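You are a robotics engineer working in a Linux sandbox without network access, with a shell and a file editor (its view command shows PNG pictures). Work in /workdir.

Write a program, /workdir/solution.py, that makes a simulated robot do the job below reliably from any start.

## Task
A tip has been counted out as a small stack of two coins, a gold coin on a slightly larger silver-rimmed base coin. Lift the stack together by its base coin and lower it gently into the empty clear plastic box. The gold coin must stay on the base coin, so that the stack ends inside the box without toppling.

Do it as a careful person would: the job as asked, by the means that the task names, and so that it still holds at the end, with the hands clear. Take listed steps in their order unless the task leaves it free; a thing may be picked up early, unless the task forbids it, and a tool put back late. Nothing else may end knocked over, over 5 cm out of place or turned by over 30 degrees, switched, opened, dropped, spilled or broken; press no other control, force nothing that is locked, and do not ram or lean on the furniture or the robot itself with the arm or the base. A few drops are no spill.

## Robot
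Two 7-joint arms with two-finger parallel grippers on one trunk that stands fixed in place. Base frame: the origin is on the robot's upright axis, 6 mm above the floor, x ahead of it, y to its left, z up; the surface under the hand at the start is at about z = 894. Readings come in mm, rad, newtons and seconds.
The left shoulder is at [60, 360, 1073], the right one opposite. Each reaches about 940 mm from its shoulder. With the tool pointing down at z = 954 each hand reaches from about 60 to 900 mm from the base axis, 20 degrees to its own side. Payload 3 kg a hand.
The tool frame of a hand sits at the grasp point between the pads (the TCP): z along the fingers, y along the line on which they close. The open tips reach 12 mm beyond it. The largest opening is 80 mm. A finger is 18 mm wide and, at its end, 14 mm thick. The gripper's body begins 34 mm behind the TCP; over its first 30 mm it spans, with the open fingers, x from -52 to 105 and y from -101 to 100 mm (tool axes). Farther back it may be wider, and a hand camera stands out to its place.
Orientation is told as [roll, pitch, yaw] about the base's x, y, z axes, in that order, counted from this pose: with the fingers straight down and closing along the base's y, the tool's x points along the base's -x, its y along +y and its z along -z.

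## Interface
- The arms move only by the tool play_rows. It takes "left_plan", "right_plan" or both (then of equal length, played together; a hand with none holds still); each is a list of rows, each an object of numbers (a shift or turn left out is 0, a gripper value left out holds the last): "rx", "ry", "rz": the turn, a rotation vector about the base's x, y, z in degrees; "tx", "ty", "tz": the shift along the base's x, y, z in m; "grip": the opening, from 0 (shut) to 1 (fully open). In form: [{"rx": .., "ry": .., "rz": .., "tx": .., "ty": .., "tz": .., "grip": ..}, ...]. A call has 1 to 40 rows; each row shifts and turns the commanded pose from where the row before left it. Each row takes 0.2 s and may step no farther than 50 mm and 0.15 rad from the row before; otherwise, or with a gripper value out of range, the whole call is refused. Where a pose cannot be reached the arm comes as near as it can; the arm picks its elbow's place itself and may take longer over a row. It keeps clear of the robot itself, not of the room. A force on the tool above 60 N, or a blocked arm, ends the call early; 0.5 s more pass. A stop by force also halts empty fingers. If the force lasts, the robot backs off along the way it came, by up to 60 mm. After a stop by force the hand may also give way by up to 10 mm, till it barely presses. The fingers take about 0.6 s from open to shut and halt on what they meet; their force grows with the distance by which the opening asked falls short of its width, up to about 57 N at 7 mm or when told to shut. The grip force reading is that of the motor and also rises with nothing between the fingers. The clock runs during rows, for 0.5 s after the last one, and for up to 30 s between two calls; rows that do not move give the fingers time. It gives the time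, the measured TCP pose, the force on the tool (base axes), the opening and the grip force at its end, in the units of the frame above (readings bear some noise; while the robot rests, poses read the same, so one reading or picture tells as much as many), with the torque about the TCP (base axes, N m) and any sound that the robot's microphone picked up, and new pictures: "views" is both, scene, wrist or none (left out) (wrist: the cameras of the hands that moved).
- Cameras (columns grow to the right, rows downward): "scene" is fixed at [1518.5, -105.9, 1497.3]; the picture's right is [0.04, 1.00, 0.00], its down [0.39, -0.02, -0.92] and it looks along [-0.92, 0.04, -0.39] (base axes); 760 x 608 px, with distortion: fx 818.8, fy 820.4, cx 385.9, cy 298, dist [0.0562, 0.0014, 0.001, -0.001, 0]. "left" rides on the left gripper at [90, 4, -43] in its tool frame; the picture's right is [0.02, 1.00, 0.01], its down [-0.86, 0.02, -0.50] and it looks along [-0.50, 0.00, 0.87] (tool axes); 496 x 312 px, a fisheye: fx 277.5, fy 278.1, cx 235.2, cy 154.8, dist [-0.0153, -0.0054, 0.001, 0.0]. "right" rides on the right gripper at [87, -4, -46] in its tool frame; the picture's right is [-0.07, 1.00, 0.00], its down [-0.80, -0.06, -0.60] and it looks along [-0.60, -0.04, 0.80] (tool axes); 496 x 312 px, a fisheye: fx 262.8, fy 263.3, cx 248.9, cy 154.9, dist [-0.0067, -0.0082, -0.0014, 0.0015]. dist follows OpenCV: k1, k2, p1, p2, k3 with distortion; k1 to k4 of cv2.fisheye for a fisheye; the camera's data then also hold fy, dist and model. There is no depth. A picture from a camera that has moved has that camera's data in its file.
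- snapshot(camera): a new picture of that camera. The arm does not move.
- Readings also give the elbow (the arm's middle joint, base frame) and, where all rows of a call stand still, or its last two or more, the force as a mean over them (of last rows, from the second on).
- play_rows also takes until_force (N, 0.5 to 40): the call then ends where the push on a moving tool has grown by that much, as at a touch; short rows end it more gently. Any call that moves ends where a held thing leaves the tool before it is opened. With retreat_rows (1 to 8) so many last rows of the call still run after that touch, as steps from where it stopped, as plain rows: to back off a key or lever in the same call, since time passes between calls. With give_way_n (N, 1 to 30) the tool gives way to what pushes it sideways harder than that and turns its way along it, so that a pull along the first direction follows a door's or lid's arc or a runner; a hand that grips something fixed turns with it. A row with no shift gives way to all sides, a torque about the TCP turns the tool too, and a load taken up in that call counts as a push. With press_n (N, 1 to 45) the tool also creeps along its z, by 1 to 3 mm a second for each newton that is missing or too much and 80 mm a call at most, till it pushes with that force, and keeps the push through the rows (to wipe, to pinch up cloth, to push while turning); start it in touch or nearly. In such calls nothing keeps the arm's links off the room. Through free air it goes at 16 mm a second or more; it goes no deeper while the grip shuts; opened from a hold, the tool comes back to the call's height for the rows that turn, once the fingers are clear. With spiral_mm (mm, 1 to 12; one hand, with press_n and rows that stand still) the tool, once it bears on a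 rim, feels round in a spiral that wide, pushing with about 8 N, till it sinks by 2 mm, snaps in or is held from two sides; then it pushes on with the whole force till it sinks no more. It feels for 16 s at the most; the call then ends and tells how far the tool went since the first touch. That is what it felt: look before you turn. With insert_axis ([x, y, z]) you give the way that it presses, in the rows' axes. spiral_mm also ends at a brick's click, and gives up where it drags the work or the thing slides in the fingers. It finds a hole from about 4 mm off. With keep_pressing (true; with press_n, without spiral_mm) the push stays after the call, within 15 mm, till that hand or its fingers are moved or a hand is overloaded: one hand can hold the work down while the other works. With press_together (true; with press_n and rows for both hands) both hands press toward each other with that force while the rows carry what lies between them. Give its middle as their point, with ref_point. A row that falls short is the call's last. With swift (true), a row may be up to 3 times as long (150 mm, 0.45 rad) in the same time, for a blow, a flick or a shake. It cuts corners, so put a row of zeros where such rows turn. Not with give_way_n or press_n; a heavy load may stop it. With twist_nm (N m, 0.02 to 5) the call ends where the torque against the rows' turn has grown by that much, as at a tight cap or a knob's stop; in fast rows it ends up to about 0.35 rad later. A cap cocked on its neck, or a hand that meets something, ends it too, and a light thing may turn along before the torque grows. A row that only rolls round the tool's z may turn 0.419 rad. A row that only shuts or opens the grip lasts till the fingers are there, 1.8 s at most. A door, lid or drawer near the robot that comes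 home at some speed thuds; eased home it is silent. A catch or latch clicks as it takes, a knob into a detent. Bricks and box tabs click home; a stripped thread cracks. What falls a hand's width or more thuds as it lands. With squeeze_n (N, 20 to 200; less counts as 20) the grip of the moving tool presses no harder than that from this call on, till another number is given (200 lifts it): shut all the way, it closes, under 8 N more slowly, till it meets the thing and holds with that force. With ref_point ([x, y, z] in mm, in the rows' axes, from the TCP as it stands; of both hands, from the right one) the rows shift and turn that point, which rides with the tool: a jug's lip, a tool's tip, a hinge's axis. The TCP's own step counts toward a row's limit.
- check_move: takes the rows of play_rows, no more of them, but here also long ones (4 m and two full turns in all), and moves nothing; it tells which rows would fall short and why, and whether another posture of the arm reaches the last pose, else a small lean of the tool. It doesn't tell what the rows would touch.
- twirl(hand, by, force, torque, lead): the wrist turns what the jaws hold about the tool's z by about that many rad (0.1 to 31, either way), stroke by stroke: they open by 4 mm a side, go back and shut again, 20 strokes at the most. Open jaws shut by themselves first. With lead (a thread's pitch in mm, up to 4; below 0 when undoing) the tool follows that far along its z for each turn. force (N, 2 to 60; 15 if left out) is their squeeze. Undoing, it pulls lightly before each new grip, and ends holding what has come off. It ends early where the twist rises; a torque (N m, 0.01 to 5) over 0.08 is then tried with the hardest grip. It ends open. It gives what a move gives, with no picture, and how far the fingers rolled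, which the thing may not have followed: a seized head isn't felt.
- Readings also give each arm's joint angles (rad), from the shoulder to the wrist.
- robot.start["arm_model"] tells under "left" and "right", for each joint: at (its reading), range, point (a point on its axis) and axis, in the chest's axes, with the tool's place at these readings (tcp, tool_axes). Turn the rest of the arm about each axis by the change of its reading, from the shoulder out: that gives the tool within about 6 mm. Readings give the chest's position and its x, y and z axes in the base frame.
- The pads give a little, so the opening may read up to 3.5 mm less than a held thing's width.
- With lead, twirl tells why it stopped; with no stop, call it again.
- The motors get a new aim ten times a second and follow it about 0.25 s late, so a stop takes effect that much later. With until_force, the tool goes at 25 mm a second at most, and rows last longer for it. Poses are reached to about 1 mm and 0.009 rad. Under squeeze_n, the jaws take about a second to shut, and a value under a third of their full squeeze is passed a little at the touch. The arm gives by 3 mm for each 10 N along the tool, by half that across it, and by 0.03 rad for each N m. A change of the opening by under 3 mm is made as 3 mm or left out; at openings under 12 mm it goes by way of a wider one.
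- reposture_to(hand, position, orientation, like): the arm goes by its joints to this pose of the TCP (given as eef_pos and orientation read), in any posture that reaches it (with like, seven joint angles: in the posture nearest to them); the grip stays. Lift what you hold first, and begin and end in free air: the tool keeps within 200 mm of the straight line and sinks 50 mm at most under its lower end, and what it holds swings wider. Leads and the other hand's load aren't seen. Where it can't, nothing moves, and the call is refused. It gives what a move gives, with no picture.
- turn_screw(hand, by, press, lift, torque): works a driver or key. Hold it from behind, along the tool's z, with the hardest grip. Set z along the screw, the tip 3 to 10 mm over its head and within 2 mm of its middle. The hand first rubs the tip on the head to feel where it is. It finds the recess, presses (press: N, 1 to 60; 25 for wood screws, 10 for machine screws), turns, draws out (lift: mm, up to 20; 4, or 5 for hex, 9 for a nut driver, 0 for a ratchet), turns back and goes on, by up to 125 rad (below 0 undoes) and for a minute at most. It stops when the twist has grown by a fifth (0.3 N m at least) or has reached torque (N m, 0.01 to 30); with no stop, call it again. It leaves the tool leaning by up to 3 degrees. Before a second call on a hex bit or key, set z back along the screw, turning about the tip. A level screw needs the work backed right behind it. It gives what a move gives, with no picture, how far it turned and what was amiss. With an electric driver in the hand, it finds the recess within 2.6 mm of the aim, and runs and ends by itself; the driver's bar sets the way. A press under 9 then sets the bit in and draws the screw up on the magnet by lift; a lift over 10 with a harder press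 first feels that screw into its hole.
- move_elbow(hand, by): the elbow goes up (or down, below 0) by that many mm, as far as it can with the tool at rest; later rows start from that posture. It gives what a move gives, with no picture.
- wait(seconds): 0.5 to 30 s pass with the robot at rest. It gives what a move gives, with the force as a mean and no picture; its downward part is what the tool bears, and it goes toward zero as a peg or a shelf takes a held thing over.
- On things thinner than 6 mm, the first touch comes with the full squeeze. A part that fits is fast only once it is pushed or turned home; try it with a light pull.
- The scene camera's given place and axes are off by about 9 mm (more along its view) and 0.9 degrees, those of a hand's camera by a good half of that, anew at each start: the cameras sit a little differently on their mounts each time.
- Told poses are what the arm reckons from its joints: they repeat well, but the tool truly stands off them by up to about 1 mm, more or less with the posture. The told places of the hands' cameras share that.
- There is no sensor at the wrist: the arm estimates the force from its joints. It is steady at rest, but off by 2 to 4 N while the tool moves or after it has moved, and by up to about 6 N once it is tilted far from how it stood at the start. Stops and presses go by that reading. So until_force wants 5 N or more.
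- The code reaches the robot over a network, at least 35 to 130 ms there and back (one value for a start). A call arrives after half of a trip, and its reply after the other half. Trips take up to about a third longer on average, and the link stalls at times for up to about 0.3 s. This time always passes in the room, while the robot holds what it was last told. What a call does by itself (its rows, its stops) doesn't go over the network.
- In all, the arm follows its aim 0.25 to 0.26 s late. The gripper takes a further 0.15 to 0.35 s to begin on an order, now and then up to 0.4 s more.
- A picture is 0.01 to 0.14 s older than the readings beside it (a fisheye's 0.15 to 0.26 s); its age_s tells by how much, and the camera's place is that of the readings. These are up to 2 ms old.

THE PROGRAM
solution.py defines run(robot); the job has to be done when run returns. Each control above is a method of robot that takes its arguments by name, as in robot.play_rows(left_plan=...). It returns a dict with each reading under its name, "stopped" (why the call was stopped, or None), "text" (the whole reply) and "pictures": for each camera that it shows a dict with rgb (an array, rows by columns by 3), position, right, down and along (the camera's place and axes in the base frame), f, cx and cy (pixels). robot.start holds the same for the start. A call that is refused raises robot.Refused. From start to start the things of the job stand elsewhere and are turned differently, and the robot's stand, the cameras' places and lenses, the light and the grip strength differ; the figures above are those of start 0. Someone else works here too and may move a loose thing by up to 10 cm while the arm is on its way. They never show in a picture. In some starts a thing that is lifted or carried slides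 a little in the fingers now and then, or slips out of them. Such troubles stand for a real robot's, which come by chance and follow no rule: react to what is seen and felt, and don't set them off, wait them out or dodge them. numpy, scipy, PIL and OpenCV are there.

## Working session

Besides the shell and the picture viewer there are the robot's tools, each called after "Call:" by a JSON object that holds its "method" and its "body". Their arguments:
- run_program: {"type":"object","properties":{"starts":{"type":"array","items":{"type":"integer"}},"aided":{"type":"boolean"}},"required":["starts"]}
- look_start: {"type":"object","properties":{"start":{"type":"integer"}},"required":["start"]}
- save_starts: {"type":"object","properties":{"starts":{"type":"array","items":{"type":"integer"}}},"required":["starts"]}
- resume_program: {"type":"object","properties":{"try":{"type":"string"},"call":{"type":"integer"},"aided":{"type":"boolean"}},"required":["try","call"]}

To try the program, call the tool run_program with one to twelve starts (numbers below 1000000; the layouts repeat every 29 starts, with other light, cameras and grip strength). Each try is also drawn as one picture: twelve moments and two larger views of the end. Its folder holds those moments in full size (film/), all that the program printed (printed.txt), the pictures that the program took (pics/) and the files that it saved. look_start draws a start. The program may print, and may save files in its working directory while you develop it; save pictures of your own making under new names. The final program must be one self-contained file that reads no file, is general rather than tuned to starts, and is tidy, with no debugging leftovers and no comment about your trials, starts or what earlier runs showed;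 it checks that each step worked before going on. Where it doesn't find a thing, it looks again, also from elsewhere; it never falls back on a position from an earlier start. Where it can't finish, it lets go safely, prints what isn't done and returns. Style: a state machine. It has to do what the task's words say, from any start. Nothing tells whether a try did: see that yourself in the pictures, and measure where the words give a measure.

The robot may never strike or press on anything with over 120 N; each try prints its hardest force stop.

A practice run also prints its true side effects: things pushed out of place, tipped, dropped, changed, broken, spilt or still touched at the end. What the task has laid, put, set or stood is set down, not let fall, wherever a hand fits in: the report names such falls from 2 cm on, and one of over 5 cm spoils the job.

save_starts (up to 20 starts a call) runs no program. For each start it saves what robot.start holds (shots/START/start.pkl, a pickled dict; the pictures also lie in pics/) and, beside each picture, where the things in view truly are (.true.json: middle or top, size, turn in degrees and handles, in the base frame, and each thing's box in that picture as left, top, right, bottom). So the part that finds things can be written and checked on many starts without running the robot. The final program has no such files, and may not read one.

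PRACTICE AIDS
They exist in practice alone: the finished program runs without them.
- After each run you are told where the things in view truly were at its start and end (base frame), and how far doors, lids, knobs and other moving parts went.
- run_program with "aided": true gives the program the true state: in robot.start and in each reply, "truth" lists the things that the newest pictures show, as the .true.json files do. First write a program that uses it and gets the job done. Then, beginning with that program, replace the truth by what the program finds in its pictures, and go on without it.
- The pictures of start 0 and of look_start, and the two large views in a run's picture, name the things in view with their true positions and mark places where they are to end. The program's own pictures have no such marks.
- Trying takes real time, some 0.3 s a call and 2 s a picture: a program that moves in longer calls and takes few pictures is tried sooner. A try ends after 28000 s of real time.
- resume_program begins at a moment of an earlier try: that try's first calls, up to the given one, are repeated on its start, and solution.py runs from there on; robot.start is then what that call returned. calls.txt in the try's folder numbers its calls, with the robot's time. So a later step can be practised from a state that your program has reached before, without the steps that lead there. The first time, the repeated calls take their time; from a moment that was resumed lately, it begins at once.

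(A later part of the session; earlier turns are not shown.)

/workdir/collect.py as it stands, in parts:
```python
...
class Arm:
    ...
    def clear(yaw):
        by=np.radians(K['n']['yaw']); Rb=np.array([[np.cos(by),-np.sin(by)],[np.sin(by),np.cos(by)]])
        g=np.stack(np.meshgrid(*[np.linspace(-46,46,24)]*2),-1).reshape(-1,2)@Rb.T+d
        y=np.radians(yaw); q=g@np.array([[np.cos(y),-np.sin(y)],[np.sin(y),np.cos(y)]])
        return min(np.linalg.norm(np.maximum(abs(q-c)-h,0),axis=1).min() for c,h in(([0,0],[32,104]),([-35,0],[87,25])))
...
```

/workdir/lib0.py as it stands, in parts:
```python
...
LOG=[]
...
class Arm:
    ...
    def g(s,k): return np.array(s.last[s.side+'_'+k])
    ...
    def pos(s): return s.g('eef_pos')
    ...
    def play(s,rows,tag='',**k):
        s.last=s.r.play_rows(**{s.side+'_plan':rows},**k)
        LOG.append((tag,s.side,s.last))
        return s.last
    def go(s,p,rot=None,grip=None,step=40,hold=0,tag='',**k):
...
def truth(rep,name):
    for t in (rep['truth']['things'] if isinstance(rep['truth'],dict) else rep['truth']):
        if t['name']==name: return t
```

Call:
{"method": "run_program", "body": {"starts": [2,0], "aided": true}}

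```text
start 2: the program ran to its end; ended at 234 s after 107 calls; force stops 0; side effects: none; picture: runs/011_start2/film.png
truly, at the start (base frame, mm): two euro coin middle [678.0, 116.0, 915.0], turned -83.0 degrees; note box middle [589.0, -98.0, 951.0], turned 57.0 degrees; plus key middle [850.0, -197.0, 927.0], slid to -0.0 (shut 0.0, open 2.0); equals key middle [847.0, -169.0, 927.0], slid to -0.0 (shut 0.0, open 2.0); comma key middle [844.0, -141.0, 927.0], slid to -0.0 (shut 0.0, open 2.0); zero key middle [840.0, -114.0, 927.0], slid to -0.0 (shut 0.0, open 2.0); fifty cent coin middle [678.0, 116.0, 917.0], turned -83.0 degrees; minus key middle [876.0, -194.0, 927.0], slid to -0.0 (shut 0.0, open 2.0); three key middle [873.0, -166.0, 927.0], slid to -0.0 (shut 0.0, open 2.0); receipt pad middle [678.0, 116.0, 910.0], turned -83.0 degrees; two key middle [869.0, -138.0, 927.0], slid to -0.0 (shut 0.0, open 2.0); one key middle [866.0, -111.0, 927.0], slid to -0.0 (shut 0.0, open 2.0); times key middle [902.0, -191.0, 927.0], slid to -0.0 (shut 0.0, open 2.0); six key middle [899.0, -163.0, 927.0], slid to -0.0 (shut 0.0, open 2.0); ten euro banknote middle [890.0, -260.0, 912.0], its own corners [[833.0, -302.0, 912.0], [958.0, -283.0, 912.0], [948.0, -217.0, 912.0], [823.0, -236.0, 912.0]], 100% lying open; five key middle [895.0, -135.0, 927.0], slid to -0.0 (shut 0.0, open 2.0)
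truly, at the end (base frame, mm): two euro coin middle [670.0, 116.0, 915.0], turned -86.0 degrees; note box middle [589.0, -98.0, 951.0], turned 57.0 degrees; fifty cent coin middle [671.0, 116.0, 917.0], turned -76.0 degrees; receipt pad middle [692.0, 119.0, 910.0], turned -84.0 degrees; pay out key middle [836.0, 162.0, 941.0], slid to -0.0 (shut 0.0, open 2.0); ok key middle [842.0, 110.0, 941.0], slid to -0.0 (shut 0.0, open 2.0); plus five key middle [873.0, 166.0, 941.0], slid to -0.0 (shut 0.0, open 2.0); plus ten key middle [880.0, 115.0, 941.0], slid to -0.0 (shut 0.0, open 2.0); player card middle [878.0, -8.0, 955.0], turned -84.0 degrees; card terminal middle [906.0, 144.0, 935.0], turned -83.0 degrees; player card middle [914.0, -4.0, 955.0], turned -84.0 degrees; zero key middle [840.0, -114.0, 927.0], slid to -0.0 (shut 0.0, open 2.0); one key middle [866.0, -111.0, 927.0], slid to -0.0 (shut 0.0, open 2.0); player card middle [950.0, 0.0, 955.0], turned -84.0 degrees; card rack middle [948.0, -1.0, 920.0], turned -84.0 degrees; comma key middle [844.0, -141.0, 927.0], slid to -0.0 (shut 0.0, open 2.0)
truly, parts that move: plus key slides from 0 (shut) to 2 (open) mm: -0 at the start, -0 to -0 on the way, -0 at the end; equals key slides from 0 (shut) to 2 (open) mm: -0 at the start, -0 to -0 on the way, -0 at the end; comma key slides from 0 (shut) to 2 (open) mm: -0 at the start, -0 to -0 on the way, -0 at the end; zero key slides from 0 (shut) to 2 (open) mm: -0 at the start, -0 to -0 on the way, -0 at the end; minus key slides from 0 (shut) to 2 (open) mm: -0 at the start, -0 to -0 on the way, -0 at the end; three key slides from 0 (shut) to 2 (open) mm: -0 at the start, -0 to -0 on the way, -0 at the end; two key slides from 0 (shut) to 2 (open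) mm: -0 at the start, -0 to -0 on the way, -0 at the end; one key slides from 0 (shut) to 2 (open) mm: -0 at the start, -0 to -0 on the way, -0 at the end
60 23.9 52.8 held 18s 23.9 -11.9 -11.2 -10.9 -11.7 -11.5 -11.6 -11.2
20 24.5 0.1 held 15s 14.3 -12.3 -11.5 -12.3 -11.5 -11.6 -66.2
60 23.6 53.0 held 18s 23.6 -11.0 -11.1 -11.7 -11.4 -12.0 -11.8 -11.6
20 24.5 16.6 held 18s 24.5 -11.8 -11.4 -12.0 -11.2 -11.5 -11.6 -11.6
60 23.9 53.6 held 18s 23.9 -12.0 -11.8 -11.1 -11.3 -11.2 -11.4 -11.9
20 24.5 15.8 held 5s 22.9 -11.1 -67.1

start 0: the program ran to its end; ended at 244 s after 112 calls; force stops 0; side effects: none; picture: runs/011_start0/film.png
truly, at the start (base frame, mm): two euro coin middle [656.0, 89.0, 901.0], turned -93.0 degrees; note box middle [584.0, -182.0, 938.0], turned -24.0 degrees; fifty cent coin middle [656.0, 89.0, 903.0], turned -93.0 degrees; receipt pad middle [656.0, 89.0, 897.0], turned -93.0 degrees; pay out key middle [820.0, 107.0, 927.0], slid to -0.0 (shut 0.0, open 2.0); plus key middle [782.0, -230.0, 913.0], slid to -0.0 (shut 0.0, open 2.0); ok key middle [817.0, 55.0, 927.0], slid to -0.0 (shut 0.0, open 2.0); equals key middle [784.0, -202.0, 913.0], slid to -0.0 (shut 0.0, open 2.0); ten euro banknote middle [799.0, -318.0, 899.0], its own corners [[735.0, -350.0, 898.0], [862.0, -353.0, 898.0], [864.0, -286.0, 898.0], [737.0, -283.0, 898.0]], 100% lying open; comma key middle [786.0, -174.0, 913.0], slid to -0.0 (shut 0.0, open 2.0); minus key middle [808.0, -232.0, 913.0], slid to -0.0 (shut 0.0, open 2.0); plus five key middle [857.0, 104.0, 927.0], slid to -0.0 (shut 0.0, open 2.0); three key middle [810.0, -204.0, 913.0], slid to -0.0 (shut 0.0, open 2.0); zero key middle [788.0, -147.0, 913.0], slid to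 -0.0 (shut 0.0, open 2.0); plus ten key middle [855.0, 53.0, 927.0], slid to -0.0 (shut 0.0, open 2.0); player card middle [793.0, -60.0, 942.0], turned -93.0 degrees
truly, at the end (base frame, mm): two euro coin middle [650.0, 89.0, 901.0], turned -115.0 degrees; note box middle [584.0, -182.0, 938.0], turned -24.0 degrees; fifty cent coin middle [632.0, 88.0, 903.0], turned -115.0 degrees; receipt pad middle [664.0, 86.0, 897.0], turned -93.0 degrees; ok key middle [817.0, 55.0, 927.0], slid to -0.0 (shut 0.0, open 2.0); pay out key middle [820.0, 107.0, 927.0], slid to -0.0 (shut 0.0, open 2.0); player card middle [793.0, -60.0, 942.0], turned -93.0 degrees; plus ten key middle [855.0, 53.0, 927.0], slid to -0.0 (shut 0.0, open 2.0); plus five key middle [857.0, 104.0, 927.0], slid to -0.0 (shut 0.0, open 2.0); player card middle [829.0, -62.0, 942.0], turned -93.0 degrees; card terminal middle [886.0, 77.0, 922.0], turned -93.0 degrees; player card middle [865.0, -64.0, 942.0], turned -93.0 degrees; card rack middle [863.0, -64.0, 907.0], turned -93.0 degrees; zero key middle [788.0, -147.0, 913.0], slid to -0.0 (shut 0.0, open 2.0); one key middle [814.0, -148.0, 913.0], slid to -0.0 (shut 0.0, open 2.0); player card middle [901.0, -66.0, 942.0], turned -93.0 degrees
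truly, parts that move: pay out key slides from 0 (shut) to 2 (open) mm: -0 at the start, -0 to -0 on the way, -0 at the end; plus key slides from 0 (shut) to 2 (open) mm: -0 at the start, -0 to -0 on the way, -0 at the end; ok key slides from 0 (shut) to 2 (open) mm: -0 at the start, -0 to -0 on the way, -0 at the end; equals key slides from 0 (shut) to 2 (open) mm: -0 at the start, -0 to -0 on the way, -0 at the end; comma key slides from 0 (shut) to 2 (open) mm: -0 at the start, -0 to -0 on the way, -0 at the end; minus key slides from 0 (shut) to 2 (open) mm: -0 at the start, -0 to -0 on the way, -0 at the end; plus five key slides from 0 (shut) to 2 (open) mm: -0 at the start, -0 to -0 on the way, -0 at the end; three key slides from 0 (shut) to 2 (open) mm: -0 at the start, -0 to -0 on the way, -0 at the end
60 23.5 57.7 held 18s 23.5 -10.4 -11.0 -10.2 -11.0 -10.8 -10.0 -9.9
20 24.5 16.5 held 18s 24.5 -10.5 -10.8 -10.3 -10.6 -11.0 -10.7 -10.8
60 23.5 57.3 held 18s 23.5 -10.2 -10.3 -11.1 -11.1 -10.7 -11.1 -10.5
20 24.5 16.5 held 18s 24.5 -10.7 -10.2 -10.6 -10.3 -10.5 -10.1 -10.2
60 23.5 56.8 held 18s 23.5 -10.1 -10.8 -10.9 -11.0 -10.3 -10.9 -10.2
20 24.2 0.1 held 15s 15.6 -10.5 -10.5 -10.5 -10.5 -10.3 -68.1
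```

```bash
cd /workdir && cat lib0.py > solution.py; cat >> solution.py <<'E'
def run(robot):
    K={}
    def upd(r):
        for n in('two euro coin','fifty cent coin','note box','receipt pad'):
            t=truth(r,n) if r.get('truth') else None
            if t: K[n[0]]=t
        LOG.clear(); return r
    upd(robot.start)
    C=lambda:np.array(K['t']['centre'][:2]); G=lambda:np.array(K['f']['centre'][:2])
    T=K['n']['foot_top_z'][0]; P=C()
    a=Arm(robot,'left')
    upd(a.go([*C(),T+130],0,hold=1,views='wrist'))
    def pick(p,yaw,op=38):
        z=min(K['t']['foot_top_z'][0],K['f']['foot_top_z'][0])+12
        a.go([*p,z+12],yaw,grip=op,hold=1); a.go([*p,z+4],yaw)
        a.go([*p,z-6],yaw,step=1,until_force=5)
        return upd(a.play([{'grip':0},{'tx':0}],squeeze_n=20))
    def letgo(): upd(a.play([{'grip':.45},{'tx':0},{'tz':.015},{'tz':.015},{'tx':0}],views='wrist'))
    wrap=lambda y:(y+110)%180-110
    out=[]
    for sq in (60,20,60,35)*3:
        pick(C(),0); w0=a.g('grip_width')
        a.play([{'grip':0},{'tx':0}],squeeze_n=sq)
        w=a.g('grip_width'); t0=a.last['t']; f=a.g('grip_force'); P=np.array(K['r']['centre'][:2])
        for i in range(7):
            a.go([P[0]+(-1)**i*25*(i>0),P[1],T+75],-20*(i%2),step=6,hold=1)
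            if a.g('grip_width')<w-.7: break
        out.append('%d:%.1f>%.1f/%.0fN %.0fs %.1f'%(sq,w0,w,f,a.last['t']-t0,a.g('grip_width')))
        upd(a.play([{'tx':0}],views='wrist'))
        if a.g('grip_width')>21:
            a.go([*C(),T+28],0,step=8); a.go([*C(),T+10],0,step=1,until_force=5)
        letgo()
        for _ in range(4):
            d=G()-C(); n=np.linalg.norm(d); ang=np.degrees(np.arctan2(d[1],d[0]))
            if n>11:
                pick(G()+d/n*4,wrap(ang))
                upd(a.go([*a.pos[:2],T+30],step=10,views='wrist'))
                q=C()+a.pos[:2]-G()
                a.go([*q,T+27],step=10,hold=1); a.go([*q,T+8],step=1.5,until_force=5); letgo()
            elif n>3:
                pick((C()+G())/2,wrap(ang+90),36+n); letgo()
            else: break
        else: break
    print(' | '.join(out))
    a.go([380,480,1250])
E
```

```text
(no output)
```

Call:
{"method": "run_program", "body": {"starts": [1,2,5,3], "aided": true}}

```text
start 1: the program ran to its end; ended at 405 s after 196 calls; force stops 0; side effects: none; picture: runs/012_start1/film.png
truly, at the start (base frame, mm): two euro coin middle [650.0, 129.0, 908.0], turned -83.0 degrees; note box middle [645.0, -56.0, 945.0], turned 114.0 degrees; plus key middle [798.0, -170.0, 920.0], slid to -0.0 (shut 0.0, open 2.0); equals key middle [799.0, -142.0, 920.0], slid to -0.0 (shut 0.0, open 2.0); minus key middle [824.0, -170.0, 920.0], slid to -0.0 (shut 0.0, open 2.0); fifty cent coin middle [650.0, 129.0, 910.0], turned -83.0 degrees; comma key middle [799.0, -114.0, 920.0], slid to -0.0 (shut 0.0, open 2.0); three key middle [825.0, -142.0, 920.0], slid to -0.0 (shut 0.0, open 2.0); receipt pad middle [650.0, 129.0, 904.0], turned -83.0 degrees
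truly, at the end (base frame, mm): two euro coin middle [674.0, 148.0, 908.0], turned -134.0 degrees; note box middle [645.0, -56.0, 945.0], turned 114.0 degrees; mug middle [518.0, 641.0, 946.0], turned 136.0 degrees; tally sheet middle [486.0, 644.0, 904.0], its own corners [[424.0, 711.0, 904.0], [444.0, 564.0, 904.0], [548.0, 578.0, 904.0], [528.0, 724.0, 904.0]], 100% lying open; plus key middle [798.0, -170.0, 920.0], slid to -0.0 (shut 0.0, open 2.0); equals key middle [799.0, -142.0, 920.0], slid to -0.0 (shut 0.0, open 2.0); minus key middle [824.0, -170.0, 920.0], slid to -0.0 (shut 0.0, open 2.0); comma key middle [799.0, -114.0, 920.0], slid to -0.0 (shut 0.0, open 2.0); three key middle [825.0, -142.0, 920.0], slid to -0.0 (shut 0.0, open 2.0)
truly, parts that move: plus key slides from 0 (shut) to 2 (open) mm: -0 at the start, -0 to -0 on the way, -0 at the end; equals key slides from 0 (shut) to 2 (open) mm: -0 at the start, -0 to -0 on the way, -0 at the end; minus key slides from 0 (shut) to 2 (open) mm: -0 at the start, -0 to -0 on the way, -0 at the end; comma key slides from 0 (shut) to 2 (open) mm: -0 at the start, -0 to -0 on the way, -0 at the end; three key slides from 0 (shut) to 2 (open) mm: -0 at the start, -0 to -0 on the way, -0 at the end; pay out key slides from 0 (shut) to 2 (open) mm: -0 at the start, -0 to -0 on the way, -0 at the end; ok key slides from 0 (shut) to 2 (open) mm: -0 at the start, -0 to -0 on the way, -0 at the end; plus five key slides from 0 (shut) to 2 (open) mm: -0 at the start, -0 to -0 on the way, -0 at the end
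60:24.4>24.1/42N 18s 24.1 | 20:24.4>24.4/17N 18s 24.4 | 60:24.4>24.1/42N 18s 22.6 | 35:24.4>24.1/34N 18s 22.6 | 60:24.4>24.1/43N 7s 22.6 | 20:24.4>24.4/17N 7s 22.9 | 60:24.4>24.1/42N 18s 24.1 | 35:24.4>23.8/32N 18s 23.8 | 60:24.4>23.5/41N 18s 23.5 | 20:24.4>24.4/17N 18s 24.4 | 60:24.4>23.8/42N 10s 22.6 | 35:24.4>24.1/34N 18s 24.1

start 2: the program ran to its end; ended at 381 s after 185 calls; force stops 0; side effects: none; picture: runs/012_start2/film.png
truly, at the start (base frame, mm): two euro coin middle [678.0, 116.0, 915.0], turned -83.0 degrees; note box middle [589.0, -98.0, 951.0], turned 57.0 degrees; plus key middle [850.0, -197.0, 927.0], slid to -0.0 (shut 0.0, open 2.0); equals key middle [847.0, -169.0, 927.0], slid to -0.0 (shut 0.0, open 2.0); comma key middle [844.0, -141.0, 927.0], slid to -0.0 (shut 0.0, open 2.0); zero key middle [840.0, -114.0, 927.0], slid to -0.0 (shut 0.0, open 2.0); fifty cent coin middle [678.0, 116.0, 917.0], turned -83.0 degrees; minus key middle [876.0, -194.0, 927.0], slid to -0.0 (shut 0.0, open 2.0); three key middle [873.0, -166.0, 927.0], slid to -0.0 (shut 0.0, open 2.0); receipt pad middle [678.0, 116.0, 910.0], turned -83.0 degrees; two key middle [869.0, -138.0, 927.0], slid to -0.0 (shut 0.0, open 2.0); one key middle [866.0, -111.0, 927.0], slid to -0.0 (shut 0.0, open 2.0); times key middle [902.0, -191.0, 927.0], slid to -0.0 (shut 0.0, open 2.0); six key middle [899.0, -163.0, 927.0], slid to -0.0 (shut 0.0, open 2.0); ten euro banknote middle [890.0, -260.0, 912.0], its own corners [[833.0, -302.0, 912.0], [958.0, -283.0, 912.0], [948.0, -217.0, 912.0], [823.0, -236.0, 912.0]], 100% lying open; five key middle [895.0, -135.0, 927.0], slid to -0.0 (shut 0.0, open 2.0)
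truly, at the end (base frame, mm): two euro coin middle [701.0, 110.0, 915.0], turned -97.0 degrees; note box middle [589.0, -98.0, 951.0], turned 57.0 degrees; tally sheet middle [510.0, 631.0, 911.0], its own corners [[448.0, 697.0, 911.0], [468.0, 550.0, 911.0], [572.0, 565.0, 911.0], [552.0, 711.0, 911.0]], 100% lying open; plus key middle [850.0, -197.0, 927.0], slid to -0.0 (shut 0.0, open 2.0); equals key middle [847.0, -169.0, 927.0], slid to -0.0 (shut 0.0, open 2.0); comma key middle [844.0, -141.0, 927.0], slid to -0.0 (shut 0.0, open 2.0); zero key middle [840.0, -114.0, 927.0], slid to -0.0 (shut 0.0, open 2.0); minus key middle [876.0, -194.0, 927.0], slid to -0.0 (shut 0.0, open 2.0); three key middle [873.0, -166.0, 927.0], slid to -0.0 (shut 0.0, open 2.0); two key middle [869.0, -138.0, 927.0], slid to -0.0 (shut 0.0, open 2.0); one key middle [866.0, -111.0, 927.0], slid to -0.0 (shut 0.0, open 2.0); times key middle [902.0, -191.0, 927.0], slid to -0.0 (shut 0.0, open 2.0); six key middle [899.0, -163.0, 927.0], slid to -0.0 (shut 0.0, open 2.0); ten euro banknote middle [890.0, -260.0, 912.0], its own corners [[833.0, -302.0, 912.0], [958.0, -283.0, 912.0], [948.0, -217.0, 912.0], [823.0, -236.0, 912.0]], 100% lying open; five key middle [895.0, -135.0, 927.0], slid to -0.0 (shut 0.0, open 2.0); four key middle [892.0, -107.0, 927.0], slid to -0.0 (shut 0.0, open 2.0)
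truly, parts that move: plus key slides from 0 (shut) to 2 (open) mm: -0 at the start, -0 to -0 on the way, -0 at the end; equals key slides from 0 (shut) to 2 (open) mm: -0 at the start, -0 to -0 on the way, -0 at the end; comma key slides from 0 (shut) to 2 (open) mm: -0 at the start, -0 to -0 on the way, -0 at the end; zero key slides from 0 (shut) to 2 (open) mm: -0 at the start, -0 to -0 on the way, -0 at the end; minus key slides from 0 (shut) to 2 (open) mm: -0 at the start, -0 to -0 on the way, -0 at the end; three key slides from 0 (shut) to 2 (open) mm: -0 at the start, -0 to -0 on the way, -0 at the end; two key slides from 0 (shut) to 2 (open) mm: -0 at the start, -0 to -0 on the way, -0 at the end; one key slides from 0 (shut) to 2 (open) mm: -0 at the start, -0 to -0 on the way, -0 at the end
60:24.5>23.9/53N 18s 23.9 | 20:24.5>24.5/16N 13s 22.9 | 60:24.5>23.9/53N 18s 22.3 | 35:24.5>24.2/31N 18s 24.2 | 60:24.5>23.9/52N 18s 23.9 | 20:24.5>24.5/15N 18s 24.5 | 60:24.5>23.9/52N 18s 23.9 | 35:24.5>24.2/32N 18s 24.2 | 60:24.5>23.9/52N 10s 22.3 | 20:24.5>24.5/16N 8s 22.9 | 60:24.5>23.6/52N 18s 23.6 | 35:24.5>24.2/31N 18s 24.2

start 5: the program ran to its end; ended at 366 s after 183 calls; force stops 0; side effects: none; picture: runs/012_start5/film.png
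truly, at the start (base frame, mm): two euro coin middle [669.0, 120.0, 911.0], turned -86.0 degrees; note box middle [662.0, -38.0, 948.0], turned 3.0 degrees; plus key middle [782.0, -183.0, 924.0], slid to -0.0 (shut 0.0, open 2.0); equals key middle [780.0, -155.0, 924.0], slid to -0.0 (shut 0.0, open 2.0); comma key middle [778.0, -127.0, 924.0], slid to -0.0 (shut 0.0, open 2.0)
truly, at the end (base frame, mm): two euro coin middle [702.0, 120.0, 911.0], turned -100.0 degrees; note box middle [662.0, -38.0, 948.0], turned 3.0 degrees; mug middle [561.0, 638.0, 949.0], turned 133.0 degrees; tally sheet middle [530.0, 643.0, 908.0], its own corners [[471.0, 712.0, 908.0], [484.0, 565.0, 907.0], [588.0, 573.0, 908.0], [576.0, 721.0, 907.0]], 100% lying open; plus key middle [782.0, -183.0, 924.0], slid to -0.0 (shut 0.0, open 2.0); equals key middle [780.0, -155.0, 924.0], slid to -0.0 (shut 0.0, open 2.0); comma key middle [778.0, -127.0, 924.0], slid to -0.0 (shut 0.0, open 2.0)
truly, parts that move: plus key slides from 0 (shut) to 2 (open) mm: -0 at the start, -0 to -0 on the way, -0 at the end; equals key slides from 0 (shut) to 2 (open) mm: -0 at the start, -0 to -0 on the way, -0 at the end; comma key slides from 0 (shut) to 2 (open) mm: -0 at the start, -0 to -0 on the way, -0 at the end; pay out key slides from 0 (shut) to 2 (open) mm: -0 at the start, -0 to -0 on the way, -0 at the end; ok key slides from 0 (shut) to 2 (open) mm: -0 at the start, -0 to -0 on the way, -0 at the end; plus five key slides from 0 (shut) to 2 (open) mm: -0 at the start, -0 to -0 on the way, -0 at the end; plus ten key slides from 0 (shut) to 2 (open) mm: -0 at the start, -0 to -0 on the way, -0 at the end; zero key slides from 0 (shut) to 2 (open) mm: -0 at the start, -0 to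 -0 on the way, -0 at the end
60:24.4>23.6/42N 17s 23.6 | 20:24.5>24.5/17N 18s 24.5 | 60:24.5>24.0/44N 18s 24.0 | 35:24.5>24.1/35N 18s 24.1 | 60:24.4>24.0/44N 17s 24.0 | 20:24.4>24.4/17N 18s 24.4 | 60:24.4>24.0/44N 17s 24.0 | 35:24.4>24.1/35N 1s 16.4 | 60:24.4>24.0/44N 10s 22.6 | 20:24.4>24.4/17N 17s 24.3 | 60:24.4>24.0/44N 18s 24.0 | 35:24.4>24.1/35N 18s 24.1

start 3: the program ran to its end; ended at 411 s after 192 calls; force stops 0; side effects: none; picture: runs/012_start3/film.png
truly, at the start (base frame, mm): two euro coin middle [639.0, 101.0, 901.0], turned -85.0 degrees; note box middle [541.0, -61.0, 938.0], turned 29.0 degrees; fifty cent coin middle [639.0, 101.0, 903.0], turned -85.0 degrees; receipt pad middle [639.0, 101.0, 897.0], turned -85.0 degrees
truly, at the end (base frame, mm): two euro coin middle [668.0, 101.0, 901.0], turned -78.0 degrees; note box middle [541.0, -61.0, 938.0], turned 29.0 degrees; mug middle [517.0, 616.0, 938.0], turned 134.0 degrees; tally sheet middle [486.0, 620.0, 897.0], its own corners [[425.0, 688.0, 897.0], [442.0, 541.0, 897.0], [546.0, 552.0, 897.0], [530.0, 699.0, 897.0]], 100% lying open
truly, parts that move: ok key slides from 0 (shut) to 2 (open) mm: -0 at the start, -0 to -0 on the way, -0 at the end; pay out key slides from 0 (shut) to 2 (open) mm: -0 at the start, -0 to -0 on the way, -0 at the end; plus ten key slides from 0 (shut) to 2 (open) mm: -0 at the start, -0 to -0 on the way, -0 at the end; plus five key slides from 0 (shut) to 2 (open) mm: -0 at the start, -0 to -0 on the way, -0 at the end; zero key slides from 0 (shut) to 2 (open) mm: -0 at the start, -0 to -0 on the way, -0 at the end; one key slides from 0 (shut) to 2 (open) mm: -0 at the start, -0 to -0 on the way, -0 at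 the end; comma key slides from 0 (shut) to 2 (open) mm: -0 at the start, -0 to -0 on the way, -0 at the end
60:24.4>23.7/40N 18s 23.7 | 20:24.4>24.4/21N 13s 22.8 | 60:24.4>23.7/40N 18s 23.7 | 35:24.4>24.2/33N 18s 24.2 | 60:24.2>23.7/41N 18s 23.7 | 20:24.4>24.4/17N 18s 24.4 | 60:24.4>23.9/42N 18s 24.2 | 35:24.6>24.2/33N 18s 24.2 | 60:24.4>23.9/42N 18s 23.9 | 20:24.4>24.4/16N 18s 24.4 | 60:24.4>23.9/42N 18s 23.9 | 35:24.4>24.2/33N 18s 24.2
```

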